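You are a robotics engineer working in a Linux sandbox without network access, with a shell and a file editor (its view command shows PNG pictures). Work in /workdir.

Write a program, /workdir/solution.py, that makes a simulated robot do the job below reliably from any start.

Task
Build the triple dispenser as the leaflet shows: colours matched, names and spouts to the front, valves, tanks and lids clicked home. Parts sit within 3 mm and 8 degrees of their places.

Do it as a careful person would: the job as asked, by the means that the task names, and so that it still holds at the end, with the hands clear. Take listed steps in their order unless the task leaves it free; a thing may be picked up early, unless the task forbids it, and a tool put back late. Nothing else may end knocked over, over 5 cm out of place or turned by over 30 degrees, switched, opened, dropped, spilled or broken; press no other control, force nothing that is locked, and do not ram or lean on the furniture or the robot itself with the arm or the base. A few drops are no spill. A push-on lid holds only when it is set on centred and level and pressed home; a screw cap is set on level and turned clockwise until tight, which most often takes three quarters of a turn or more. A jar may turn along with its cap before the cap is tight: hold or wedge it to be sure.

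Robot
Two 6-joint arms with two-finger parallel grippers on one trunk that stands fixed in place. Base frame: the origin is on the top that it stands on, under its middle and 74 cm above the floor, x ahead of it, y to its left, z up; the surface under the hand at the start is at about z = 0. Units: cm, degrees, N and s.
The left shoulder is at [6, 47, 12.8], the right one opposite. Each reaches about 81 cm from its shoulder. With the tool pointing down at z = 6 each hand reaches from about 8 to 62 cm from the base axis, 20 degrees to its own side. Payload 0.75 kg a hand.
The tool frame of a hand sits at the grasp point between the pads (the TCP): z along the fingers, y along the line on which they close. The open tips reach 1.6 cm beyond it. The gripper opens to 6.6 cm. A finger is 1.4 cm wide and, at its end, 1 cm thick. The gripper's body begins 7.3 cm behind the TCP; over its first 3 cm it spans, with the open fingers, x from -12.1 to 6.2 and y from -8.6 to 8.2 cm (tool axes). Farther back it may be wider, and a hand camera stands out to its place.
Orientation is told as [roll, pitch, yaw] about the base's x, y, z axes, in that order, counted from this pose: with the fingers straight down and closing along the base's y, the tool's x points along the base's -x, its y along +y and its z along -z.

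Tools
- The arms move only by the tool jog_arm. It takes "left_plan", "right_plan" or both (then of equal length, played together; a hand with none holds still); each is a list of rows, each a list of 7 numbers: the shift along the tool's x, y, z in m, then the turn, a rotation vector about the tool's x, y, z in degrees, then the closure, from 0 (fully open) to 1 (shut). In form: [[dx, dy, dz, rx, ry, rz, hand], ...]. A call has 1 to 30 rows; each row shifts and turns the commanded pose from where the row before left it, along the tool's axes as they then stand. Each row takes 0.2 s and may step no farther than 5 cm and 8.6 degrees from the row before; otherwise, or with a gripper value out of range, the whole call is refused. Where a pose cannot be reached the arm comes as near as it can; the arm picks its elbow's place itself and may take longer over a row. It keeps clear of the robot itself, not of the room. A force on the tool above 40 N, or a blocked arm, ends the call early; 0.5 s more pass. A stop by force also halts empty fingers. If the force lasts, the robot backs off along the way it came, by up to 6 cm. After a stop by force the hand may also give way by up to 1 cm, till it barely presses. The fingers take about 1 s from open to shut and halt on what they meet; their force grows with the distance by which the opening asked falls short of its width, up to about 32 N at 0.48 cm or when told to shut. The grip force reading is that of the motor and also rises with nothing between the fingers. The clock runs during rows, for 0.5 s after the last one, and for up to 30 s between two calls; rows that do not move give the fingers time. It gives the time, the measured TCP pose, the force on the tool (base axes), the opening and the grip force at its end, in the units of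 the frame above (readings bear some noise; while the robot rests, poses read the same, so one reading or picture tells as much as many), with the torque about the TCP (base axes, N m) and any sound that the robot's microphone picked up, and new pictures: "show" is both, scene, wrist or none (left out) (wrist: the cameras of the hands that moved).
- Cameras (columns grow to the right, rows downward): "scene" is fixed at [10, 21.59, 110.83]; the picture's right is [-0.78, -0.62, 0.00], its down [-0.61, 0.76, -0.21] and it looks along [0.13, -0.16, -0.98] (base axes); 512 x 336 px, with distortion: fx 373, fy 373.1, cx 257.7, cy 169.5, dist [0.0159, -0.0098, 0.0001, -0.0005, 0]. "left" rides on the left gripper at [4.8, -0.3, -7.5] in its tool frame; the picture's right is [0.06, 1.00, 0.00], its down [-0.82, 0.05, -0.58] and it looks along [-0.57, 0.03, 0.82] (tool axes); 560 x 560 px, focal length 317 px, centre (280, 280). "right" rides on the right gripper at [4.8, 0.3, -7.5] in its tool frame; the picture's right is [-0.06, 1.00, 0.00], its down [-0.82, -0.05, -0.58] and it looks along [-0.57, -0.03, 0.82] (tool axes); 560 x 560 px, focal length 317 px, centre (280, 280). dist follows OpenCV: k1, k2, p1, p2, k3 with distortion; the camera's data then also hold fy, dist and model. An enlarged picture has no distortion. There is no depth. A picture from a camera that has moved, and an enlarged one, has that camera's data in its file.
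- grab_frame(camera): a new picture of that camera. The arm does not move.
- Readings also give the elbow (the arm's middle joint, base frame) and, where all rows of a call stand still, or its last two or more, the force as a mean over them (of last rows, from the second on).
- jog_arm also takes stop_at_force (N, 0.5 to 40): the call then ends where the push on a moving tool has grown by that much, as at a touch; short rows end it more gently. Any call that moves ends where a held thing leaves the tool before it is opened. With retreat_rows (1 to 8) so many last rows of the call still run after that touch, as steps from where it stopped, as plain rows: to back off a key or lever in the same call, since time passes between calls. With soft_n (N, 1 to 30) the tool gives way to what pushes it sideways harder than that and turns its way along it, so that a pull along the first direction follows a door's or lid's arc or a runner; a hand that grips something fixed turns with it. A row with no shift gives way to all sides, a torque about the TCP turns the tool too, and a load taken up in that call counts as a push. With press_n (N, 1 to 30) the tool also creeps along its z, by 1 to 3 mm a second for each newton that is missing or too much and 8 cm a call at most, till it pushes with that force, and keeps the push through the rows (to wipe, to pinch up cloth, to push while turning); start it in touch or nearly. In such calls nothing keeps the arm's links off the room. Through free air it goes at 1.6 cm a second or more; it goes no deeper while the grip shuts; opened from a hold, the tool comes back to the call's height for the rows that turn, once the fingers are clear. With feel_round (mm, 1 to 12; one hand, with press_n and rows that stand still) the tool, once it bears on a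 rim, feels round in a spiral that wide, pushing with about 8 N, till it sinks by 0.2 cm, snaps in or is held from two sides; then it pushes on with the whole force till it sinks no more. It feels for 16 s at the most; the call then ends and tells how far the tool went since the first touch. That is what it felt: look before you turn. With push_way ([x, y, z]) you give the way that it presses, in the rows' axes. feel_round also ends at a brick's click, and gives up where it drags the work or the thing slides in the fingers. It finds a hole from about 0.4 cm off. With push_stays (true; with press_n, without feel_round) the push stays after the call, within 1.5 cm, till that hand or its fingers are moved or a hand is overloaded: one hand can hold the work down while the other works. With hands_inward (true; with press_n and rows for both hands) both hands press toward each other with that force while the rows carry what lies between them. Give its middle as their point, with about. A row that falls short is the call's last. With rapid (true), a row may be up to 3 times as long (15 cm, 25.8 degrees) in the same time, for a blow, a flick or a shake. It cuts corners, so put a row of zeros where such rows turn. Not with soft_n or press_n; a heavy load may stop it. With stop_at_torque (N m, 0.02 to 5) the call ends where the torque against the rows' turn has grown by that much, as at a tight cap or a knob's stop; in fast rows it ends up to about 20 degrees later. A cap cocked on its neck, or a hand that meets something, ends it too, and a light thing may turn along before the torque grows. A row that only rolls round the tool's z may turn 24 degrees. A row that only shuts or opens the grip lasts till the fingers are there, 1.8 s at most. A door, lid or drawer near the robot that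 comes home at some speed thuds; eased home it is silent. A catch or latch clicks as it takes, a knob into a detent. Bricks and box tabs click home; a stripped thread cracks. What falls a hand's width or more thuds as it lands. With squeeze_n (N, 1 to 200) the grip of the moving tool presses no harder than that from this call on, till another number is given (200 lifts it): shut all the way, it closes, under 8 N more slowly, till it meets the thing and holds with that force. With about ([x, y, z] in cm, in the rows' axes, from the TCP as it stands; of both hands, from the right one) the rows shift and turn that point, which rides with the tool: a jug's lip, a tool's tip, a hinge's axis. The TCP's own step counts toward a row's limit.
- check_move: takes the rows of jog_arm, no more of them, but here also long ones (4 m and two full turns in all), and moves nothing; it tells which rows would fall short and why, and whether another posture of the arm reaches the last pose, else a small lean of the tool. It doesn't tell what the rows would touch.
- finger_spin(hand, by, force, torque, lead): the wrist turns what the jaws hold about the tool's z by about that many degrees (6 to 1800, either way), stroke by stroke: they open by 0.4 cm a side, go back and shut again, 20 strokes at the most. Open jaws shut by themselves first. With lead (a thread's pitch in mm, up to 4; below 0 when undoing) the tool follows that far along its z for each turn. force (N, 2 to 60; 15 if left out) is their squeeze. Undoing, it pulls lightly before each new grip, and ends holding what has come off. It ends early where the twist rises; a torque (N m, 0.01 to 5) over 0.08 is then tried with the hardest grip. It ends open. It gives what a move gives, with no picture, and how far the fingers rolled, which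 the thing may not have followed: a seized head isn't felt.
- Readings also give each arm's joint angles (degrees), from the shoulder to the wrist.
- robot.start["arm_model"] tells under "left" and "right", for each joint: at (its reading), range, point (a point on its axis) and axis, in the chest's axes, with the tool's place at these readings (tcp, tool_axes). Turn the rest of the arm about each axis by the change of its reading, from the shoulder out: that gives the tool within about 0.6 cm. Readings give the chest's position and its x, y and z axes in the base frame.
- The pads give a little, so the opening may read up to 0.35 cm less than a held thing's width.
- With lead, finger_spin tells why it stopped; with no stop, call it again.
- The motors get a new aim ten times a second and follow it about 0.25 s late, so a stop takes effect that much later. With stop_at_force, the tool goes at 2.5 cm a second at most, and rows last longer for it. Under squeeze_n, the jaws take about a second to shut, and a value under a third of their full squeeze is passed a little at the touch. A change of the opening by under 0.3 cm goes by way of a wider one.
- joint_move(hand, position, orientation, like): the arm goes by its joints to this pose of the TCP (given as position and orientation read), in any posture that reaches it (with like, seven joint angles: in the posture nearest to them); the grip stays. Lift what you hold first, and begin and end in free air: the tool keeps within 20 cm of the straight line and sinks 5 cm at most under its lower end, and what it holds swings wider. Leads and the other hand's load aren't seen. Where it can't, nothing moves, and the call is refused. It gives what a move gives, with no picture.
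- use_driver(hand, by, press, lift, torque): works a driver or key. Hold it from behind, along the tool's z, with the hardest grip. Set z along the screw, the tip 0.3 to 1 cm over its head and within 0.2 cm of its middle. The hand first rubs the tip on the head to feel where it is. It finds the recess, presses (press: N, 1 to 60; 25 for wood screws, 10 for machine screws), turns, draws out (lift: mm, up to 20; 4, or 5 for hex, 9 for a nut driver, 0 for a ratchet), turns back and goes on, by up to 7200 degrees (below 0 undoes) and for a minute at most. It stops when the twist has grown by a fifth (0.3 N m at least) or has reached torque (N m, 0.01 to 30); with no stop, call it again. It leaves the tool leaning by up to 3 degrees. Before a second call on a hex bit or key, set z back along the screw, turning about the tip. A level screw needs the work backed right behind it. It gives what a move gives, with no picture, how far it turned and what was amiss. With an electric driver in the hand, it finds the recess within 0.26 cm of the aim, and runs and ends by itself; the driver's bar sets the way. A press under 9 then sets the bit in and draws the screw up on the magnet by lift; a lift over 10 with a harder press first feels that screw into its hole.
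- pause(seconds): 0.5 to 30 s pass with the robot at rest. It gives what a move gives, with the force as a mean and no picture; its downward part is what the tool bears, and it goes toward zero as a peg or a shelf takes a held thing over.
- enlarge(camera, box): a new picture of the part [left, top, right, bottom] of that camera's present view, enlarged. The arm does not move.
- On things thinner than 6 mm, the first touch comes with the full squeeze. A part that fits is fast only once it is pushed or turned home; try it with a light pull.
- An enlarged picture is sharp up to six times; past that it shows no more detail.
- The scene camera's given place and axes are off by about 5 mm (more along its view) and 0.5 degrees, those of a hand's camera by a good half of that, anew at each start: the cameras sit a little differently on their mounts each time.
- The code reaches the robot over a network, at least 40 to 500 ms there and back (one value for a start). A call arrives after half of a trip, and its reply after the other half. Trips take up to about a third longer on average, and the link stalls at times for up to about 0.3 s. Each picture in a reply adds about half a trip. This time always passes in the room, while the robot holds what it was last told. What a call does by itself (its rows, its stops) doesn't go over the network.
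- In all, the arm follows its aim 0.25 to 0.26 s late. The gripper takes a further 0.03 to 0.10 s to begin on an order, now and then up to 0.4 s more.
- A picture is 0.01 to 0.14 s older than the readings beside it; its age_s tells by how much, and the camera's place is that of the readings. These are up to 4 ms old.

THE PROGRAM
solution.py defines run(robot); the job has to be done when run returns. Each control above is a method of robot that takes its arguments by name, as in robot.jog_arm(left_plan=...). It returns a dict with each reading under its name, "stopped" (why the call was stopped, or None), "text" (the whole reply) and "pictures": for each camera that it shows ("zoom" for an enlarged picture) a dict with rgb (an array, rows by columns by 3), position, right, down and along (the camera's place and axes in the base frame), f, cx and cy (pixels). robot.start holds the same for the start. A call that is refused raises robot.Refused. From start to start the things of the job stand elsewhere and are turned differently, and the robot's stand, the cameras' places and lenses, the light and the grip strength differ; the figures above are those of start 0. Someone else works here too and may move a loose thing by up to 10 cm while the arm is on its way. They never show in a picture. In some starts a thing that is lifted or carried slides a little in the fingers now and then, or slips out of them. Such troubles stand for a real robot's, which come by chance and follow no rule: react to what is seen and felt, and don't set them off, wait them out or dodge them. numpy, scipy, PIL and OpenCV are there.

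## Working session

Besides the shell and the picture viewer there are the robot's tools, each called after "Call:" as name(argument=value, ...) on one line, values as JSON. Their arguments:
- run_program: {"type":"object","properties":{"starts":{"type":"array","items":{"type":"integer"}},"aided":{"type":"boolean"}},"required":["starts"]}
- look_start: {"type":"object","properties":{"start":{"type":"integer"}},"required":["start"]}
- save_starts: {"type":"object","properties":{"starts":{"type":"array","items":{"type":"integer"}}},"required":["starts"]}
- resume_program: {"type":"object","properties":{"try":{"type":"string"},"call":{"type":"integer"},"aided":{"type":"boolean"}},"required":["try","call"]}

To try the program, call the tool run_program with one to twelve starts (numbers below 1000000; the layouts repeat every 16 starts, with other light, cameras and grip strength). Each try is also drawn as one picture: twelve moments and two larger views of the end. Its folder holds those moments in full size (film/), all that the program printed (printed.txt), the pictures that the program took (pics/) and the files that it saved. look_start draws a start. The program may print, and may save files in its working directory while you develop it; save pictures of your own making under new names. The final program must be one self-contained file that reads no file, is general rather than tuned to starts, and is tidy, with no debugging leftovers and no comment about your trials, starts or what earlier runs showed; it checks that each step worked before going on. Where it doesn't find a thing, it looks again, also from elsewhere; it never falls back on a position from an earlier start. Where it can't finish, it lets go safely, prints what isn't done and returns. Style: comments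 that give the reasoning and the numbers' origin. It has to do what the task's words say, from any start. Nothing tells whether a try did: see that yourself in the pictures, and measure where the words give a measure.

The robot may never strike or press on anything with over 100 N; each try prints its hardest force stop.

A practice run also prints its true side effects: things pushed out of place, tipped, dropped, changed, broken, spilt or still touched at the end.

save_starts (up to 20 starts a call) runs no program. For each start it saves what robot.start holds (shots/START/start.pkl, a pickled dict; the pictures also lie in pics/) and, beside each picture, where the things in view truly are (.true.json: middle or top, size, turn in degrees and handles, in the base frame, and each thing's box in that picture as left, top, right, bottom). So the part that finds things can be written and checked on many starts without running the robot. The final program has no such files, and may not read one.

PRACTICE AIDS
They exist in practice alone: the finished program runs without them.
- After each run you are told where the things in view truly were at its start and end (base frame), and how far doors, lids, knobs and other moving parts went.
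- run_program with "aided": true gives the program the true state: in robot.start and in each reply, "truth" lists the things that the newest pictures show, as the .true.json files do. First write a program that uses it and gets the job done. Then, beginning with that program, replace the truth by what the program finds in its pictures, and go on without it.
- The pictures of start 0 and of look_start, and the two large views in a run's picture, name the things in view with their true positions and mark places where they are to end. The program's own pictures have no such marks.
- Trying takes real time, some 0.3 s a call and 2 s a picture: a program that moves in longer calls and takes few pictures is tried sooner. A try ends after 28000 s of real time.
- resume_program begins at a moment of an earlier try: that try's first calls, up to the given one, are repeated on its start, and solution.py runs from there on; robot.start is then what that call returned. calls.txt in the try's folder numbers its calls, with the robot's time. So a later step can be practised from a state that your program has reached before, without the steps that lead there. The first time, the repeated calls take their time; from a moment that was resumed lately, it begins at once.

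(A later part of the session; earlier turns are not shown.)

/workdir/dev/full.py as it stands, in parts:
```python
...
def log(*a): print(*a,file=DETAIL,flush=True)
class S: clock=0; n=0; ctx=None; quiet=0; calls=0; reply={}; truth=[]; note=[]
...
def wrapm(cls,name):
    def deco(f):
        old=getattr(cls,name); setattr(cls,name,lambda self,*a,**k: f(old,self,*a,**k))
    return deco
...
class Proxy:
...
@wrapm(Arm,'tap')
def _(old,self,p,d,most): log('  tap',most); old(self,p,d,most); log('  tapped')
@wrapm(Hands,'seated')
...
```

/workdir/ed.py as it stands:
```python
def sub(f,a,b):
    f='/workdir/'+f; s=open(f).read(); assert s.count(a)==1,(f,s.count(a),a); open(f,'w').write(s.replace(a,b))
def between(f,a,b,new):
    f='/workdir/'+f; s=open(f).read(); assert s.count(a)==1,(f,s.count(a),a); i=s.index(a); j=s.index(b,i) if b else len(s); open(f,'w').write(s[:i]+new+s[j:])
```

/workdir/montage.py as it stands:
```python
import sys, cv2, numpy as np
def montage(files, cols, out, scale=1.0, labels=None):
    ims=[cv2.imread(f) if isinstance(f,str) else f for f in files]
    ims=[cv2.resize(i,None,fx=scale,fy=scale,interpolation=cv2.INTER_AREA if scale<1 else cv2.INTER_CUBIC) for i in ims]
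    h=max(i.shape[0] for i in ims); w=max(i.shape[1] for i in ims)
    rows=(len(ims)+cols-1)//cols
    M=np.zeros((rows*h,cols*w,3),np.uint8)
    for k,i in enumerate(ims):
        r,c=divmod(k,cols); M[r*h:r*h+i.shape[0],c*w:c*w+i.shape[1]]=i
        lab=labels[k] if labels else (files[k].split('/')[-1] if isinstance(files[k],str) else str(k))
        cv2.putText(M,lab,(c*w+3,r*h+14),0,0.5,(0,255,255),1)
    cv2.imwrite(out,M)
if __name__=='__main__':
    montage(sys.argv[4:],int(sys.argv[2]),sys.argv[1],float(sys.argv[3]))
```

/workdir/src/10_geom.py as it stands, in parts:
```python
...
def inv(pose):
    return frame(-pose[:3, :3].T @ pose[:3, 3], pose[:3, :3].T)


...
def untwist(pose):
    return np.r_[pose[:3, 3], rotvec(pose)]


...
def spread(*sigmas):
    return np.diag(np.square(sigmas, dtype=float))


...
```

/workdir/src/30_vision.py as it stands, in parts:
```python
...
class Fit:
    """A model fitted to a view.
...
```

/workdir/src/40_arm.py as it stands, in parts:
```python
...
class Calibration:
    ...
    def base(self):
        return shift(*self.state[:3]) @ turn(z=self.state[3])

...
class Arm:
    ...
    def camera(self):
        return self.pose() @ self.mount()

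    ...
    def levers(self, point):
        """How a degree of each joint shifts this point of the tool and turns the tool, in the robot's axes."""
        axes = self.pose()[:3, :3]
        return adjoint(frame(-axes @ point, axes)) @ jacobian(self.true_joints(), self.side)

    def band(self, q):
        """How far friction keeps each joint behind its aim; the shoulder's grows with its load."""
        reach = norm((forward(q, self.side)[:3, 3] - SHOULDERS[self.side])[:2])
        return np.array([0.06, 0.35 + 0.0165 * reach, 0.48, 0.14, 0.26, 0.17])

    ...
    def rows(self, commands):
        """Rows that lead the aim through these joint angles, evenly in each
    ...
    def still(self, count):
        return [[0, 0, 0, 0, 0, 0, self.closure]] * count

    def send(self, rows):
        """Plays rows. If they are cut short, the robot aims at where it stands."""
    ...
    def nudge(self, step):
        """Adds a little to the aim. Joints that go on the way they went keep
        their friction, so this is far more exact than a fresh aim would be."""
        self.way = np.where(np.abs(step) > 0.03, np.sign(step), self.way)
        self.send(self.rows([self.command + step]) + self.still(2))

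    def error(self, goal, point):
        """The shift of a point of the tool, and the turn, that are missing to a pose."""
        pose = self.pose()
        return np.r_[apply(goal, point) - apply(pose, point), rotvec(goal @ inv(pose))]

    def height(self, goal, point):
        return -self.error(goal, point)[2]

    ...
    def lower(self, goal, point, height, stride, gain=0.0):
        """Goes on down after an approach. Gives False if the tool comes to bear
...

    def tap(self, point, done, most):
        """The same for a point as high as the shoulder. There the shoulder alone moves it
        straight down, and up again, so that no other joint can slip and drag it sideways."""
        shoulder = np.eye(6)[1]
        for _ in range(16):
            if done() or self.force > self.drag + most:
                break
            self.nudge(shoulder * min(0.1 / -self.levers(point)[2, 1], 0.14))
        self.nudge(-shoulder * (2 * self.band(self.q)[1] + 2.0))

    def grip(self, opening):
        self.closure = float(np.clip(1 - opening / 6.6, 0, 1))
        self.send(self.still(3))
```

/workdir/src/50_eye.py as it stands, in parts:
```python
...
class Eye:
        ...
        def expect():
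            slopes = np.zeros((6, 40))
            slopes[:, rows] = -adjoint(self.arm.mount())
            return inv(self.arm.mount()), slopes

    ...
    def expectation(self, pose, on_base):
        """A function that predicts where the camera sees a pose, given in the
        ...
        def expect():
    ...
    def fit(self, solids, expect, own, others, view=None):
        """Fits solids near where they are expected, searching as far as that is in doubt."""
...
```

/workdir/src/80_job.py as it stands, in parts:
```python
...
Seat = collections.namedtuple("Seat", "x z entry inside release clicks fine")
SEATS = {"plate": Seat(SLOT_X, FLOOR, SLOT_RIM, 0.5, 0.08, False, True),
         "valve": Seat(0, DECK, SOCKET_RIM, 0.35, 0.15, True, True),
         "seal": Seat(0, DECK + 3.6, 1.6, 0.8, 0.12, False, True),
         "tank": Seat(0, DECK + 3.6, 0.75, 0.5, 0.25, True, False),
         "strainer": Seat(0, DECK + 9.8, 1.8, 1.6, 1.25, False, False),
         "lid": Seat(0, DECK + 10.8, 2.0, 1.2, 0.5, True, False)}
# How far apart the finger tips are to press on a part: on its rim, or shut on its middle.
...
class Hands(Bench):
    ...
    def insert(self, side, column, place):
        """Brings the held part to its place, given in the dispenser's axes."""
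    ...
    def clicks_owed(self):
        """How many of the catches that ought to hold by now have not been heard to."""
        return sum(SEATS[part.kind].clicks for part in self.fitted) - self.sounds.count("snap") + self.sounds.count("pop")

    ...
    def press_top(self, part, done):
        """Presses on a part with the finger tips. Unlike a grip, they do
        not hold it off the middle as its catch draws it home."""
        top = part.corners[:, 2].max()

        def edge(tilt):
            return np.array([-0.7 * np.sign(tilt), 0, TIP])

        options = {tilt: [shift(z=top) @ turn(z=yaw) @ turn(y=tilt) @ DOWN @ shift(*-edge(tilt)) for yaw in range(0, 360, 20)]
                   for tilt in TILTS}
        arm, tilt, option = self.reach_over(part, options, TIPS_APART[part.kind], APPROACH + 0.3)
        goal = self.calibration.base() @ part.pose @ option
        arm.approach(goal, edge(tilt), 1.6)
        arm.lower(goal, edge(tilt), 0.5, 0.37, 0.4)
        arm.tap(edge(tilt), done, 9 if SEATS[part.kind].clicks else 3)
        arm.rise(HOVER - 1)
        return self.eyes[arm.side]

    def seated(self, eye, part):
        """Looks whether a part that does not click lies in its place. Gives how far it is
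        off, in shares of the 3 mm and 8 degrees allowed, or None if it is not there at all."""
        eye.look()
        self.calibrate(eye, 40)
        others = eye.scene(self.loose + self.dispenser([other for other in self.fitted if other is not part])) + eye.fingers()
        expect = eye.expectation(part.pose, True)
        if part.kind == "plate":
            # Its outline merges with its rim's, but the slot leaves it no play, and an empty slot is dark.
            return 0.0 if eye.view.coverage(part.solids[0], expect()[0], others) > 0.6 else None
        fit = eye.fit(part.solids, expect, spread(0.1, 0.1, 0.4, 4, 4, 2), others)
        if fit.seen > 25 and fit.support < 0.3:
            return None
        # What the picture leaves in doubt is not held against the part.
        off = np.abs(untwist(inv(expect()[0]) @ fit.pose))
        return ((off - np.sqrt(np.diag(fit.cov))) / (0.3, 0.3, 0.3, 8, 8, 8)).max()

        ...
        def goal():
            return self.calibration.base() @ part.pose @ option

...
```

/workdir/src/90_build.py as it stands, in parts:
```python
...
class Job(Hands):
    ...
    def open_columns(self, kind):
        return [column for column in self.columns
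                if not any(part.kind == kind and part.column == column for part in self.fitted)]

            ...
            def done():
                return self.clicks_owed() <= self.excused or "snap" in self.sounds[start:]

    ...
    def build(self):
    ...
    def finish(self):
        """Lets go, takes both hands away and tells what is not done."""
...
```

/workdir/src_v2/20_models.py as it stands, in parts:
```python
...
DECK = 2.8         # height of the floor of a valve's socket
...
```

View /tmp/m.png

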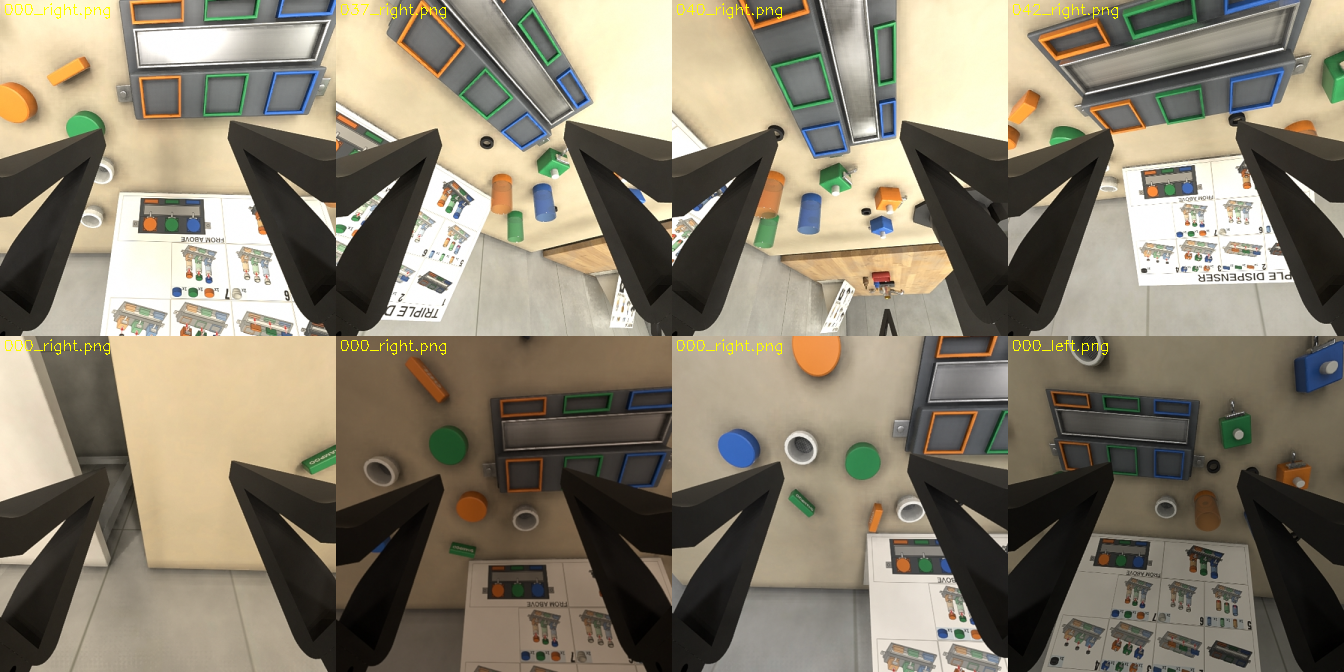

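```bash
cd /workdir/runs; python3 ../montage.py /tmp/m2.png 3 0.9 036_start97/o061.jpg 036_start97/o063.jpg 036_start97/o095.jpg 036_start102/o068.jpg 036_start102/o086.jpg 036_start102/o088.jpg
```

```text
(no output)
```

View /tmp/m2.png

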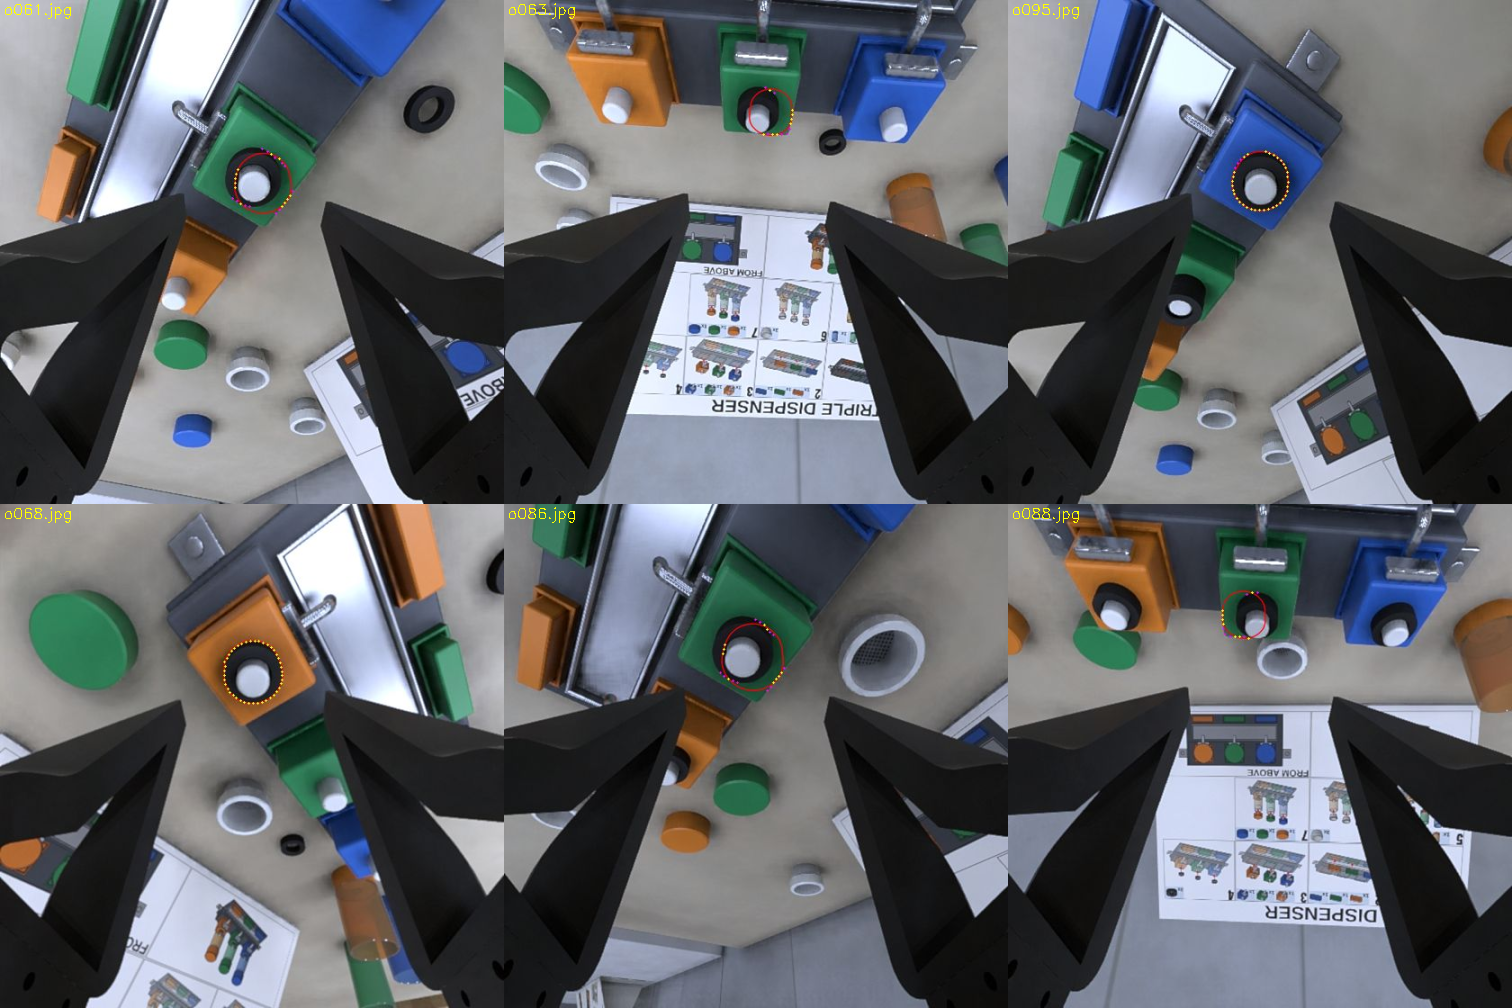

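```bash
cd /workdir; awk '/^== blue tank/,/^== green tank/' runs/036_start102/detail.txt | grep -v "fit \|held moved" | cut -c1-125 | sed -n '10,120p'
```

```text
    c411 [ 0.12 -0.10  3.20  0.36  0.35 -0.03] F [ 1.50 -1.70  1.40] step [-0.01 -0.07  1.49 -0.27 -1.29]
    c412 [-0.05 -0.05  2.59  0.45  0.76  0.03] F [ 0.80 -0.90  1.50] step [ 0.00 -0.01  1.41 -0.05 -1.16]
    c413 [-0.05  0.05  1.55  0.64  0.64  0.05] F [ 1.70 -2.30  1.50] step [ 0.00  0.01  1.59  0.11 -1.61]
  lower [0.65 0.37 0.60] from [-0.02  0.12  1.55  0.68  0.77  0.09] drag 1.5
    c415 [-0.03  0.04  1.13  0.57  0.71  0.12] F [ 1.90 -1.60  1.50] step [ 0.00  0.02  0.69 -0.07 -0.87]
    c416 [-0.01 -0.07  0.85  0.35  0.69  0.09] F [ 1.10 -1.50  1.80] step [-0.00  0.02  0.69 -0.00 -0.81]
    c417 [-0.00 -0.11  0.66  0.26  0.63  0.17] F [ 1.20 -1.30  1.80] step [-0.00  0.01  0.39  0.06 -0.37]
  lower [0.25 0.40] from [-0.00 -0.11  0.66  0.26  0.63  0.17] drag 1.5
    c418 [-0.06  0.00  0.09  0.43  0.74  0.13] F [ 1.40 -2.50  1.40] step [-0.00  0.07  0.65 -0.00 -0.72]
DONE b.tan l0 
 = press_top blue tank c420
  over left 0 [-50.74  26.96  57.58  -2.55  94.47   6.28]
  approach (1.6,) from [ 0.08  0.04  3.60 -0.22 -0.13  0.19]
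    c423 [ 0.09 -0.11  3.22 -0.49 -0.34  0.25] F [ 5.70 -7.20  2.40] step [ 0.10 -0.08  1.41 -0.17 -1.20]
    c424 [ 0.03 -0.03  2.37 -0.49 -0.34  0.17] F [ 6.00 -6.70  1.90] step [-0.00 -0.13  1.77 -0.00 -1.33]
    c425 [-0.08  0.00  1.51 -0.28 -0.09 -0.09] F [ 5.60 -6.40  2.10] step [-0.00 -0.04  1.55 -0.01 -1.37]
  lower [0.50 0.37 0.40] from [-0.08  0.00  1.51 -0.28 -0.09 -0.09] drag 2.4
    c426 [-0.04 -0.01  1.38 -0.31 -0.23 -0.10] F [ 3.50 -4.30  0.90] step [ 0.00 -0.01  0.72  0.06 -0.75]
    c427 [-0.05 -0.08  1.02 -0.49 -0.34 -0.04] F [ 4.80 -6.00  1.60] step [-0.00 -0.00  0.72  0.04 -0.72]
    c428 [-0.01 -0.07  0.87 -0.57 -0.39 -0.06] F [ 4.50 -5.30  1.80] step [-0.00 -0.00  0.71  0.09 -0.67]
    c429 [ 0.00 -0.07  0.60 -0.57 -0.39 -0.08] F [ 4.20 -5.00  1.80] step [ 0.00  0.00  0.70  0.05 -0.65]
    c430 [-0.04 -0.00  0.34 -0.40 -0.28 -0.10] F [ 4.40 -6.20  2.20] step [ 0.00  0.01  0.19  0.04 -0.13]
  tap 9
    c431 [-0.02 -0.02  0.24 -0.49 -0.34 -0.11] F [ 4.60 -5.90  1.60] step [0.00 0.12 0.00 0.00 0.00]
    c432 [-0.01 -0.03  0.21 -0.57 -0.39 -0.12] F [ 4.40 -6.10  2.80] step [0.00 0.12 0.00 0.00 0.00]
    c433 [-0.03 -0.00  0.20 -0.38 -0.51 -0.21] F [ 3.70 -5.10  3.30] step [0.00 0.12 0.00 0.00 0.00]
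    c434 [-0.08  0.03  0.27 -0.30 -0.45 -0.20] F [-0.80  0.80 -0.90] step [0.00 0.12 0.00 0.00 0.00]
    c435 [-0.07  0.03  0.29 -0.29 -0.45 -0.20] F [-0.20 -0.50 -0.30] step [0.00 0.12 0.00 0.00 0.00]
    c436 [-0.07  0.03  0.29 -0.30 -0.46 -0.10] F [ 1.20 -1.40  0.70] step [0.00 0.12 0.00 0.00 0.00]
    c437 [-0.03 -0.02  0.28 -0.47 -0.56 -0.11] F [ 2.40 -3.00  1.80] step [0.00 0.12 0.00 0.00 0.00]
    c438 [-0.06  0.03  0.18 -0.30 -0.46 -0.11] F [-0.30 -0.40  1.30] step [0.00 0.12 0.00 0.00 0.00]
    c439 [-0.04  0.03  0.20 -0.38 -0.51 -0.11] F [-1.80  2.10 -0.40] step [0.00 0.12 0.00 0.00 0.00]
    c440 [-0.04  0.03  0.20 -0.33 -0.60 -0.11] F [-0.40  0.50  1.00] step [0.00 0.12 0.00 0.00 0.00]
    c441 [ 0.01 -0.01  0.20 -0.41 -0.65 -0.11] F [ 1.40 -3.20  4.40] step [0.00 0.12 0.00 0.00 0.00]
    c442 [-0.11  0.12  0.24 -0.12 -0.35 -0.19] F [-4.60  5.20 -2.40] step [0.00 0.12 0.00 0.00 0.00]
    c443 [-0.09  0.12  0.24 -0.12 -0.35 -0.19] F [-2.50  2.70 -0.30] step [0.00 0.12 0.00 0.00 0.00]
    c444 [-0.03  0.04  0.23 -0.24 -0.54 -0.10] F [-0.30 -0.40  1.60] step [0.00 0.12 0.00 0.00 0.00]
    c445 [-0.02  0.03  0.20 -0.24 -0.54 -0.10] F [ 0.20 -1.40  3.80] step [0.00 0.12 0.00 0.00 0.00]
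    c446 [-0.02  0.03  0.19 -0.24 -0.54 -0.10] F [-2.70  1.90  2.20] step [0.00 0.12 0.00 0.00 0.00]
    c447 [-0.10  0.15  1.63 -1.46 -1.42 -0.08] F [ 1.20 -1.20 -2.20] step [-0.00 -4.32 -0.00 -0.00 -0.00]
  tapped
 = press_below blue valve c448
  over left -32 [-63.99  13.98  87.74  29.04  66.32 -76.34]
  approach (0.9,) from [ 0.05  0.18  3.25  0.23 -0.08  0.11]
    c453 [-0.01  0.09  2.51 -0.04  0.33 -0.36] F [ 0.00 -0.70  2.40] step [-0.08  0.73  0.43  0.20 -1.13]
    c454 [ 0.03 -0.00  1.82 -0.15  0.32 -0.06] F [ 0.40 -0.90  2.30] step [-0.00  0.80  0.43  0.45 -0.99]
    c455 [-0.00  0.06  0.86 -0.07  0.23 -0.08] F [ 0.40 -0.70  2.30] step [-0.00  0.80  0.70  0.62 -1.22]
  lower [0.10 0.40 0.60] from [-0.00  0.06  0.86 -0.07  0.23 -0.08] drag 2.4
    c456 [-0.03  0.02  0.34 -0.16  0.24 -0.16] F [ 0.50 -0.50  2.00] step [-0.00  0.42  0.18  0.25 -0.50]
    c457 [-0.05 -0.02  0.14 -0.17  0.24 -0.18] F [ 0.60 -0.70  2.10] step [-0.00  0.28  0.07  0.20 -0.23]
  press 12
    c459 [-0.03  0.02  0.06 -0.26  0.13  0.06] F [-0.40  0.50  7.60] step [ 0.00  0.20  0.15 -0.06 -0.06]
    c460 [-0.03  0.02  0.06 -0.17  0.13  0.01] F [-0.60 -0.40  9.80] step [ 0.00  0.20  0.15 -0.06 -0.06]
    c461 [-0.03  0.02  0.06 -0.26  0.13 -0.04] F [-0.20 -0.90 10.60] step [ 0.00  0.20  0.15 -0.06 -0.06]
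    c462 [-0.03  0.02  0.05 -0.26  0.13 -0.04] F [-0.40 -0.20 11.50] step [ 0.00  0.20  0.15 -0.06 -0.06]
    c463 [-0.03  0.02  0.06 -0.34 -0.08 -0.10] F [ 0.40 -4.10 17.00] step [ 0.00  0.20  0.15 -0.06 -0.06]
  pressed False
 = press_top blue tank c465
  over left -8 [-50.38  21.26  67.20  -3.71  82.66   6.84]
  approach (1.6,) from [ 0.02  0.08  3.41 -0.05 -0.23  0.14]
    c468 [ 0.15 -0.16  2.79 -0.35 -0.39  0.08] F [ 0.40 -0.60  1.90] step [-0.04 -0.02  1.78 -0.13 -1.80]
    c469 [ 0.04 -0.02  2.05  0.15 -0.07  0.15] F [ 0.40 -0.70  2.20] step [-0.00 -0.02  1.14 -0.05 -0.69]
    c470 [ 0.02 -0.00  1.56  0.15 -0.07  0.10] F [ 1.20 -1.00  2.00] step [-0.00  0.00  0.86 -0.05 -0.78]
  lower [0.50 0.37 0.40] from [ 0.02 -0.00  1.56  0.15 -0.07  0.10] drag 2.2
    c471 [ 0.03 -0.05  1.32  0.06 -0.12  0.18] F [ 0.90 -0.60  2.10] step [ 0.00  0.01  0.69 -0.02 -0.70]
    c472 [ 0.02 -0.04  0.79  0.14 -0.07  0.14] F [ 1.60 -0.80  2.10] step [ 0.00  0.01  0.69  0.00 -0.66]
    c473 [-0.08 -0.04  0.47 -0.00  0.21 -0.44] F [-0.20 -0.00  1.20] step [ 0.00  0.01  0.53  0.00 -0.52]
  tap 9
    c474 [-0.07 -0.02  0.45  0.08  0.26 -0.33] F [-1.60  1.60  0.20] step [0.00 0.12 0.00 0.00 0.00]
    c475 [-0.07 -0.02  0.42  0.08  0.26 -0.34] F [-0.70  0.30  1.30] step [0.00 0.12 0.00 0.00 0.00]
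    c476 [-0.15  0.08  0.24  0.45  0.62 -0.44] F [-2.50  2.80 -0.20] step [0.00 0.12 0.00 0.00 0.00]
    c477 [-0.10  0.08  0.16  0.54  0.67 -0.34] F [-3.40  4.10 -0.50] step [0.00 0.12 0.00 0.00 0.00]
    c478 [-0.09  0.07  0.16  0.54  0.68 -0.44] F [-2.40  3.00  0.50] step [0.00 0.12 0.00 0.00 0.00]
    c479 [-0.07  0.05  0.14  0.53  0.67 -0.34] F [ 0.10 -1.10  3.40] step [0.00 0.12 0.00 0.00 0.00]
   HEARD snap c480
    c480 [-0.17  0.08  0.04  0.74  0.92 -0.44] F [-2.60  2.60  2.60] step [0.00 0.12 0.00 0.00 0.00]
    c481 [-0.13  0.23  1.68 -0.71 -0.34 -0.40] F [ 1.60 -2.40 -1.30] step [-0.00 -4.33 -0.00 -0.00 -0.00]
  tapped
SECURED b.tan l0 | TOPt PINCHv TOPt snap

== green tank [47.06 38.22] left tilt -8 cost 1.1 -> green t690 c482 [-56.91  37.37  52.07  -0.44  82.57   3.15]
```

```bash
cd /workdir; awk '/^== orange lid/,/^XXX/' runs/036_start102/detail.txt | grep -v "fit \|held moved" | cut -c1-105 | awk '/^== /{print;next} /HEARD/{for(i=n-4;i<n;i++)print b[i]; print; getline; print; getline; print; print "--"} {b[n++]=$0} /= press|over /{print}' | head -130
```

```text
== orange lid [ 43.68 -24.40] right tilt 0 cost 1.8 -> orange t981 c701 [51.88 27.51 64.02  0.00 88.46 -8
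 = press_top orange lid c728
  over right 0 [ 52.21  28.47  52.84  -0.24  98.10 -11.87]
 = press_below orange valve c755
  over right -32 [ 65.25  14.91  83.41 -31.10  70.13  68.82]
 = press_top orange lid c772
  over right -8 [ 51.63  23.10  62.18   0.76  86.94 -12.66]
    c787 [ 0.05 -0.07  0.17 -1.00  0.49  0.03] F [-1.00 -1.20  0.70] step [0.00 0.12 0.00 0.00 0.00]
    c788 [ 0.05 -0.07  0.12 -1.00  0.48  0.03] F [-2.10 -3.00  0.40] step [0.00 0.12 0.00 0.00 0.00]
    c789 [ 0.05 -0.07  0.12 -1.00  0.48  0.03] F [-0.70 -1.30  2.20] step [0.00 0.12 0.00 0.00 0.00]
    c790 [ 0.06 -0.07  0.10 -1.00  0.48  0.03] F [-0.40 -0.60  3.60] step [0.00 0.12 0.00 0.00 0.00]
   HEARD snap c791
    c791 [ 0.09 -0.03 -0.00 -1.08  0.53  0.03] F [-1.70 -1.90  2.00] step [0.00 0.12 0.00 0.00 0.00]
   HEARD pop c792
--
 = press_below orange valve c793
  over right -40 [ 67.76  12.74  89.64 -40.47  65.77  76.72]
  lower [0.10 0.40 0.60] from [ 0.03 -0.12  0.95 -0.32 -0.15 -0.19] drag 2.4
    c801 [ 0.05 -0.07  0.60 -0.32 -0.16 -0.19] F [0.40 1.40 2.00] step [ 0.00  0.41  0.18 -0.28 -0.56]
    c802 [-0.05  0.09  0.18  0.26  0.08  0.21] F [0.40 1.50 2.30] step [ 0.00  0.37  0.25 -0.32 -0.57]
    c803 [-0.06 -0.04  0.03  0.11  0.06  0.28] F [0.20 2.10 2.20] step [-0.00  0.12  0.03 -0.18  0.08]
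   HEARD snap c804
  press 12
  pressed True
--
== green lid [ 45.19 -13.79] right tilt -16 cost 3.2 -> green t1124 c806 [56.90 30.52 60.30  0.92 73.20 -
  lower [0.50 0.40] from [-0.02  0.00  1.77 -0.79  0.25 -0.11] drag 2.7
    c827 [-0.01  0.02  1.40 -0.79  0.25 -0.11] F [4.30 7.10 2.00] step [-0.00 -0.06  0.86  0.00 -0.81]
    c828 [ 0.05  0.07  1.18 -0.61  0.16 -0.11] F [3.90 6.40 2.50] step [ 0.00 -0.05  0.84  0.00 -0.80]
    c829 [ 0.03  0.01  0.65 -0.78  0.24 -0.11] F [4.20 6.80 2.20] step [ 0.00 -0.04  0.83  0.00 -0.79]
   HEARD pop c830
    c830 [ 0.06  0.03  0.58 -0.69  0.20 -0.11] F [3.80 6.40 4.20] step [-0.00 -0.01  0.29  0.00 -0.29]
DONE g.lid r-16 pop
--
 = press_top green lid c832
  over right -16 [57.11 34.05 44.39  0.78 85.90 -7.06]
 = press_below green valve c855
  over right -40 [ 71.52  28.65  64.50 -39.17  75.33  73.78]
    c862 [ 0.03 -0.04  0.88 -0.26 -0.19 -0.02] F [0.20 0.70 1.70] step [ 0.00  0.45  0.76 -0.31 -0.93]
  lower [0.10 0.40 0.60] from [ 0.03 -0.04  0.88 -0.26 -0.19 -0.02] drag 2.0
    c863 [ 0.01 -0.03  0.51 -0.28  0.00 -0.02] F [0.60 1.60 2.20] step [ 0.00  0.30  0.26 -0.15 -0.48]
    c864 [ 0.00 -0.09  0.02  0.04 -0.17 -0.28] F [0.80 2.20 1.80] step [ 0.00  0.30  0.29 -0.25 -0.52]
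   HEARD snap c865
  press 12
  pressed True
--
 = press_top green lid c867
  over right -24 [56.84 24.97 61.11  1.05 69.62 -7.12]
 = press_below green valve c895
  over right -40 [ 71.45  29.60  63.69 -38.89  75.48  73.71]
 = press_below blue valve c912
  over right -56 [ 77.61  51.72  35.15 -54.89  82.32  74.91]
 = press_below orange valve c930
  over right -40 [ 67.71  12.57  89.25 -40.49  66.04  76.74]
 = press_top green lid c945
  over right 24 [  63.02   30.47   53.29  -16.61   79.03 -140.41]
    c961 [-0.03 -0.04  0.30 -1.52  0.83 -0.15] F [-2.00 -4.00 -0.60] step [0.00 0.10 0.00 0.00 0.00]
    c962 [-0.03 -0.04  0.27 -1.52  0.83 -0.15] F [-0.60 -0.80  0.90] step [0.00 0.10 0.00 0.00 0.00]
    c963 [-0.01 -0.04  0.14 -1.65  0.88 -0.19] F [-1.90 -3.40  0.40] step [0.00 0.10 0.00 0.00 0.00]
    c964 [-0.01 -0.04  0.12 -1.65  0.89 -0.19] F [-0.20 -1.00  2.70] step [0.00 0.10 0.00 0.00 0.00]
   HEARD snap c965
    c965 [ 0.02  0.03  0.07 -1.53  0.83 -0.05] F [1.20 1.90 4.20] step [0.00 0.10 0.00 0.00 0.00]
   HEARD pop c966
--
 = press_below green valve c967
  over right -48 [ 73.64  28.36  69.81 -48.24  72.76  81.32]
  lower [0.10 0.40 0.60] from [-0.05 -0.10  0.97 -0.13  0.50 -0.10] drag 2.0
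    c976 [-0.03 -0.12  0.43 -0.28  0.58 -0.25] F [-0.30  0.20  2.00] step [ 0.00  0.43  0.13 -0.40 -0.41]
    c977 [0.01 0.04 0.23 0.14 0.42 0.09] F [-0.20  1.40  2.00] step [-0.00  0.32  0.16 -0.36 -0.47]
    c978 [ 0.01  0.00  0.16  0.14  0.42 -0.02] F [0.40 1.60 2.10] step [-0.00  0.10  0.09 -0.09 -0.06]
   HEARD snap c979
  press 12
  pressed True
--
== blue lid [ 38.00 -43.51] right tilt -32 cost 4.7 -> blue t1375 c981 [61.66 35.87 55.50 -1.02 56.64  1.
    c1006 [-0.06  0.01  1.51 -0.99  0.32  0.26] F [2.90 5.90 2.50] step [-0.00 -0.07  0.89 -0.01 -0.82]
    c1007 [-0.04  0.02  1.06 -0.89  0.27  0.26] F [3.10 5.80 2.30] step [ 0.00 -0.06  0.86 -0.01 -0.81]
    c1008 [ 0.03  0.09  1.00 -0.70  0.18  0.26] F [2.60 4.80 2.30] step [-0.00 -0.04  0.83 -0.01 -0.79]
    c1009 [ 0.04  0.10  0.65 -0.73  0.10  0.20] F [3.00 4.60 5.00] step [-0.00 -0.03  0.82 -0.01 -0.79]
   HEARD pop c1010
    c1010 [ 0.02  0.06  0.32 -0.82  0.14  0.20] F [2.60 5.20 2.50] step [ 0.00 -0.01  0.29 -0.00 -0.28]
DONE b.lid r-32 x2 pop
--
 = press_top blue lid c1012
  over left 0 [-50.38  29.08  52.54  -2.43  98.43   6.80]
    c1021 [-0.11 -0.03  0.26  1.91  1.99 -0.24] F [ 4.00 -4.90  2.10] step [0.00 0.12 0.00 0.00 0.00]
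    c1022 [-0.11 -0.02  0.26  1.91  1.99 -0.24] F [ 1.60 -2.10  0.20] step [0.00 0.12 0.00 0.00 0.00]
    c1023 [-0.12  0.00  0.25  1.99  2.04 -0.23] F [ 3.20 -4.10  1.80] step [0.00 0.12 0.00 0.00 0.00]
    c1024 [-0.12  0.00  0.24  1.99  2.04 -0.23] F [ 0.80 -1.10  0.40] step [0.00 0.12 0.00 0.00 0.00]
   HEARD snap c1025
    c1025 [-0.15 -0.02  0.03  2.08  2.09 -0.24] F [ 3.50 -4.10  2.80] step [0.00 0.12 0.00 0.00 0.00]
    c1026 [-0.33  0.28  2.76 -0.32  0.25 -0.24] F [ 2.70 -3.60 -0.40] step [-0.00 -4.32 -0.00 -0.00 -0.00
--
 = press_below blue valve c1027
  over left -40 [-66.88  12.17  90.44  37.70  65.35 -82.91]
    c1034 [0.12 0.05 0.88 0.12 0.13 0.29] F [-0.30 -0.10  1.80] step [-0.00  0.82  0.43  0.66 -0.84]
  lower [0.10 0.40 0.60] from [0.12 0.05 0.88 0.12 0.13 0.29] drag 2.3
    c1035 [-0.00 -0.05  0.62 -0.28  0.42 -0.14] F [-0.00 -0.80  2.20] step [ 0.00  0.29  0.34  0.20 -0.65
    c1036 [ 0.01 -0.04  0.18 -0.21  0.32 -0.01] F [ 0.00 -0.80  2.20] step [ 0.00  0.42  0.24  0.44 -0.36
   HEARD snap c1037
  press 12
  pressed True
--
```

```bash
cd /workdir; ls -t dev | head -30; grep -l "pickle" dev/*.py; cat build.py; sed -n 1,40p dev/$(ls -t dev | sed -n 2p) | cut -c1-200
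```

```text
full.py
e20.py
e13.py
xl.py
x.py
basecap.py
e12.py
e11.py
e10.py
e9.py
e8.py
dlib.py
e7.py
e6.py
e5.py
e4.py
e3.py
kin.py
e2.py
vcore.py
e1.py
xlib.py
dev/basecap.py
dev/dlib.py
dev/e11.py
dev/e20.py
dev/e3.py
dev/e5.py
dev/xlib.py
import glob,sys
# usage: build.py [dev script] : src/*.py (without 9x files when a dev script is given) -> solution.py
files=sorted(glob.glob('/workdir/src/*.py'))
if len(sys.argv)>1: files=[f for f in files if not f.split('/')[-1].startswith('99')]+sys.argv[1:]
open('/workdir/solution.py','w').write(''.join(open(f).read() for f in files))
compile(open('/workdir/solution.py').read(),'solution.py','exec')

import pickle
def run(robot):
    job=Job(robot); arm=job.arms['left']; rng=np.random.default_rng(1); out=[]
    job.cross('left',tool_at(30,47,15))
    while len(out)<900:
        r=rng.uniform(12,21); b=rng.uniform(-75,45); yaw=rng.uniform(0,360); tilt=rng.choice(np.r_[TILTS,-48,48]); z=rng.uniform(1.7,4)
        pose=shift(6,47,0)@turn(z=b)@shift(r,0,z)@turn(z=yaw)@turn(y=tilt)@DOWN
        q=inverse(pose,'left'); q4=inverse(shift(z=4)@pose,'left')
        if q is None or q4 is None or abs(q[3])>150 or abs(q[5])>172 or q[2]>176 or abs(q[0])>130 or np.abs(q-q4).max()>40: continue
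        rows=arm.steps([*np.linspace(arm.command,q4,5),q])
        try: t=robot.check_move(left_plan=rows)['text']
        except robot.Refused as e: continue
        out.append((r,b,yaw,tilt,z,q,t))
    pickle.dump(out,open('guard.pkl','wb')); print(sum("robot's body" in o[-1] for o in out))
```

```bash
cd /workdir; cat > /tmp/e2.py <<'E'
import sys; sys.path.insert(0,'/workdir')
from ed import *
between('src/40_arm.py','    def tap(self, point, done, most):','    def grip(self','''    def tap(self, goal, point, done, depths):
        """Pushes on something about as high as the shoulder until done(), aiming each time one of
        these depths below the goal. There the shoulder alone moves the tool straight down and up,
        so no other joint drags it sideways. Each push is one call, as the aim drifts between calls."""
        shoulder = np.eye(6)[1]
        down = shoulder / -self.levers(point)[2, 1]
        # With its aim in the middle of its friction, the wrist yields to either side at under 2 N.
        self.command, relax = self.command.copy(), -self.way * self.band(self.q) * (0, 0, 0, 1, 1, 1)
        for count in range(10):
            above = self.height(goal, point) - 0.45
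            if above < 0.1 or done() or self.force > self.drag + 3 * self.TOUCH:
                break
            self.nudge(down * min(above, 0.45) + (0 if count else relax))
        level = self.command + down * min(self.height(goal, point), 0.55)
        clear = level - 1.5 * down - 2 * self.band(self.q) * shoulder
        for depth in depths:
            push = [] if done() else [level + down * (depth - short) for short in (0.8, 0.6, 0.4, 0.2, 0)]
            self.send(self.rows(push) + self.still(1) + self.rows([clear]) + self.still(2))
            if done():
                break
        self.way = -shoulder

''')
sub('src/40_arm.py','self.command, relax = self.command.copy(), -self.way','relax = -self.way')
sub('src/80_job.py','''        arm.lower(goal, edge(tilt), 0.5, 0.37, 0.4)
        arm.tap(edge(tilt), done, 9 if SEATS[part.kind].clicks else 3)
''','''        # A centimetre of aim gives about 12 N, and a catch takes at 2 to 5 N.
        arm.tap(goal, edge(tilt), done, (0.4, 0.7, 1.0) if SEATS[part.kind].clicks else (0.2,))
''')
sub('src/80_job.py','"lid": Seat(0, DECK + 10.8, 2.0, 1.2, 0.5, True, False)','"lid": Seat(0, DECK + 10.8, 2.0, 1.6, 1.2, True, False)')
sub('src/80_job.py','''        expect = eye.expectation(part.pose, True)
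        if part.kind == "plate":''','''        pose = inv(eye.arm.camera()) @ self.calibration.base() @ part.pose
        if part.kind == "plate":''')
sub('src/80_job.py','expect()[0], others) > 0.6','pose, others) > 0.6')
sub('src/80_job.py','fit = eye.fit(part.solids, expect, spread(0.1, 0.1, 0.4, 4, 4, 2), others)','fit = Fit(eye.view, part.solids, pose, spread(0.1, 0.1, 0.4, 4, 4, 2), others, reaches=(14, 8, 5, 3, 3))')
sub('src/80_job.py','untwist(inv(expect()[0]) @ fit.pose)','fit.change')
sub('dev/full.py',"def _(old,self,p,d,most): log('  tap',most); old(self,p,d,most); log('  tapped')",
"""def _(old,self,goal,p,d,depths):
    log('  tap'); S.tap=1; S.ctx=goal,p; old(self,goal,p,d,depths); S.tap=0
@wrapm(Arm,'send')
def _(old,self,rows):
    old(self,rows)
    if getattr(S,'tap',0) and len(rows)>4: log('    push c%d'%S.calls,-self.error(*S.ctx)); S.note.append('.')""")
between('dev/full.py','def run(robot):','',"""import pickle,sys,types
sys.modules['sol']=types.ModuleType('sol')
for _c in (Job,Arm,Eye,View,Thing,Solid,Calibration): _c.__module__='sol'; setattr(sys.modules['sol'],_c.__name__,_c)
class Pk(pickle.Pickler):
    def persistent_id(s,o): return 'robot' if isinstance(o,Proxy) else 'img' if isinstance(o,np.ndarray) and o.ndim==3 and o.shape[0]>300 else None
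class Un(pickle.Unpickler):
    def persistent_load(s,k): return s.robot if k=='robot' else np.ones((560,560,3),np.float32)
@wrapm(Job,'advance')
def _(old,self,kind):
    if len(self.open_columns(kind))==3:
        with open('state_%s.pkl'%kind,'wb') as f: Pk(f).dump((self,S.calls))
        log('SNAPSHOT',kind,S.calls)
    old(self,kind)
def run(robot):
    resumed=robot.start.get('clock')!=0
    if resumed:
        u=Un(open(open('/workdir/resume.txt').read().strip(),'rb')); u.robot=Proxy(robot); job,S.calls=u.load(); job.look_round=lambda:None
    else: job=Job(Proxy(robot))
    try:
        try: job.build()
        except (Trouble, robot.Refused) as trouble: print(f"Giving up: {trouble}.")
        job.finish()
    except Exception as e:
        log(traceback.format_exc()); print('CRASH',repr(e)[:200])
    print('; '.join(S.lines)); print('owed',job.clicks_owed(),'cpu %.0f'%time.process_time())
""")
E
python3 /tmp/e2.py && python3 build.py dev/full.py && grep -n "tap\|def press" sim.py | head; timeout 300 python3 sim.py "range(0,1)" | tail -5
```

```text
68:def press(a,point,done,most,*r,**k):
73:Arm.press=Arm.tap=press def new(self,*a,**k): f(self,*a,**k); return old(self,*a,**k)
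                                                 ~~~^^^^^^^^^^^^^
  File "/workdir/src/80_job.py", line 215, in press_top
    arm.tap(goal, edge(tilt), done, (0.4, 0.7, 1.0) if SEATS[part.kind].clicks else (0.2,))
    ~~~~~~~^^^^^^^^^^^^^^^^^^^^^^^^^^^^^^^^^^^^^^^^^^^^^^^^^^^^^^^^^^^^^^^^^^^^^^^^^^^^^^^^
  File "/workdir/sim.py", line 69, in press
    if not done():
           ~~~~^^
TypeError: 'numpy.ndarray' object is not callable
```

```bash
cd /workdir; sed -i 's/^Arm.press=Arm.tap=press/Arm.press=press; Arm.tap=lambda a,goal,point,done,d: press(a,point,done,9)/' sim.py; timeout 300 python3 sim.py "range(0,1)" | tail -5
```

```text
0 [36. 10.] moves 23 max 5.8 cpu 45  
```

Call:
run_program(starts=[97,104], aided=true)

```text
start 97: the program ran to its end; ended at 983 s after 649 calls; force stops 0; side effects: none; picture: runs/037_start97/film.png
truly, at the start (base frame, cm): name plate middle [16.1, -18.5, 1.2], turned 119.0 degrees; rubber seal middle [39.6, 12.6, 0.5], turned 169.0 degrees; strainer middle [20.7, -26.2, 1.5], turned -81.0 degrees; name plate middle [11.8, -29.9, 1.2], turned -66.0 degrees; rubber seal middle [28.7, 42.5, 0.5], turned 70.0 degrees; strainer middle [44.3, -15.2, 1.5], turned -53.0 degrees; name plate middle [28.1, -16.0, 1.2], turned 112.0 degrees; rubber seal middle [44.1, 44.1, 0.5], turned 79.0 degrees; strainer middle [56.9, -20.2, 1.5], turned 43.0 degrees; dosing valve middle [26.4, 50.3, 2.6], turned 126.0 degrees; dispenser tank middle [40.8, 33.2, 4.0], turned -65.0 degrees; tank lid middle [46.6, -33.4, 1.2], turned -57.0 degrees; dosing valve middle [31.5, 24.4, 2.6], turned -70.0 degrees; dispenser tank middle [55.1, 39.7, 4.0], turned 177.0 degrees; tank lid middle [36.6, -16.0, 1.2], turned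 -91.0 degrees; dosing valve middle [21.9, 35.2, 2.6], turned -110.0 degrees
truly, at the end (base frame, cm): name plate middle [22.3, 13.5, 1.8], turned -90.0 degrees; name plate middle [22.3, 5.0, 1.8], turned -90.0 degrees; strainer middle [31.5, 5.0, 14.1], turned -40.0 degrees; name plate middle [22.3, -3.5, 1.8], turned -90.0 degrees; rubber seal middle [31.5, -3.5, 6.9], turned 18.0 degrees; dosing valve middle [30.2, 13.5, 5.4], turned -90.0 degrees; dispenser tank middle [31.5, 13.5, 10.4], turned -106.0 degrees; tank lid middle [31.5, 13.5, 14.8], turned 42.0 degrees; dosing valve middle [30.2, 5.0, 5.4], turned -90.0 degrees; dispenser tank middle [31.5, 5.0, 10.4], turned 117.0 degrees; tank lid middle [31.5, 5.0, 14.8], turned -110.0 degrees; dosing valve middle [30.2, -3.5, 5.4], turned -90.0 degrees; dispenser tank middle [31.5, -3.5, 10.4], turned -120.0 degrees; tank lid middle [31.5, -3.5, 14.8], turned -38.0 degrees
base [31.37  4.90 -0.03 -0.29] n 18 least 12 fronts? 2 t 80.7
The dispenser is built.
g.pla r0; o.pla r0; b.pla r-16 wedge1; g.val l0 snap; b.val l0 snap; o.val l0 snap; sea l0; sea l0; sea l-8; b.tan l0 | TOPt snap .; g.tan l0 | TOPt snap .; o.tan l-16 | TOPt snap .; str r0 sought; str r-16; str r-40; o.lid r0 | TOPl . snap .; g.lid r-16 | TOPl . snap, pop . PINCHv snap; b.lid r-40 | TOPl . snap .
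owed 0 cpu 178

start 104: the program ran to its end; ended at 1062 s after 707 calls; force stops 0; side effects: none; picture: runs/037_start104/film.png
truly, at the start (base frame, cm): name plate middle [22.6, 15.8, 1.2], turned -23.0 degrees; rubber seal middle [44.4, 14.4, 0.5], turned 138.0 degrees; strainer middle [51.4, 22.3, 1.5], turned 1.0 degrees; name plate middle [50.8, -24.7, 1.2], turned 159.0 degrees; rubber seal middle [47.7, 56.3, 0.5], turned -58.0 degrees; strainer middle [16.6, -5.8, 1.5], turned 77.0 degrees; name plate middle [21.2, 3.1, 1.2], turned -40.0 degrees; rubber seal middle [44.9, 20.4, 0.5], turned -51.0 degrees; strainer middle [16.5, -14.9, 1.5], turned 121.0 degrees; dosing valve middle [31.6, 52.1, 2.6], turned -84.0 degrees; dispenser tank middle [39.9, 46.9, 4.0], turned -78.0 degrees; tank lid middle [33.3, -20.4, 1.2], turned -42.0 degrees; dosing valve middle [18.3, 32.9, 2.6], turned -102.0 degrees; dispenser tank middle [59.8, 42.8, 4.0], turned -105.0 degrees; tank lid middle [46.7, 3.6, 1.2], turned 59.0 degrees; dosing valve middle [27.9, 41.0, 2.6], turned -80.0 degrees
truly, at the end (base frame, cm): name plate middle [27.3, 23.5, 1.8], turned -90.0 degrees; rubber seal middle [36.5, 23.6, 6.9], turned 120.0 degrees; name plate middle [27.3, 15.0, 1.8], turned -90.0 degrees; name plate middle [27.3, 6.6, 1.8], turned -90.0 degrees; dosing valve middle [35.2, 23.5, 5.4], turned -90.0 degrees; dispenser tank middle [36.5, 23.5, 10.4], turned -118.0 degrees; tank lid middle [36.5, 23.5, 14.8], turned 39.0 degrees; dosing valve middle [35.2, 15.0, 5.4], turned -90.0 degrees; dispenser tank middle [36.5, 15.0, 10.4], turned -137.0 degrees; tank lid middle [36.5, 15.0, 14.8], turned 82.0 degrees; dosing valve middle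 [35.2, 6.5, 5.4], turned -90.0 degrees; dispenser tank middle [36.5, 6.5, 10.4], turned 159.0 degrees; tank lid middle [36.5, 6.5, 14.8], turned 97.0 degrees
base [36.39 15.67 -0.09  0.44] n 18 least 19 fronts? 1 t 85.0
Trying again: the blue plate is not where it was.
The dispenser is built.
o.pla l0; blue plate l0 TROUBLE c83 ; b.pla l0 sought; g.pla r-32; o.val l0 snap; g.val l0 snap; b.val l-8 snap; sea l0; sea l0; sea l0; b.tan l0 | TOPt snap .; g.tan l0 | TOPt snap, pop . PINCHv snap; o.tan l0 | TOPt snap, pop . PINCHv snap; str l0; str l0; str l-16 sought; g.lid l-8 | TOPl snap, pop . PINCHv snap; o.lid l-32 | TOPl snap .; b.lid r0 relay; b.lid l0 | TOPl snap .
owed 0 cpu 171
```

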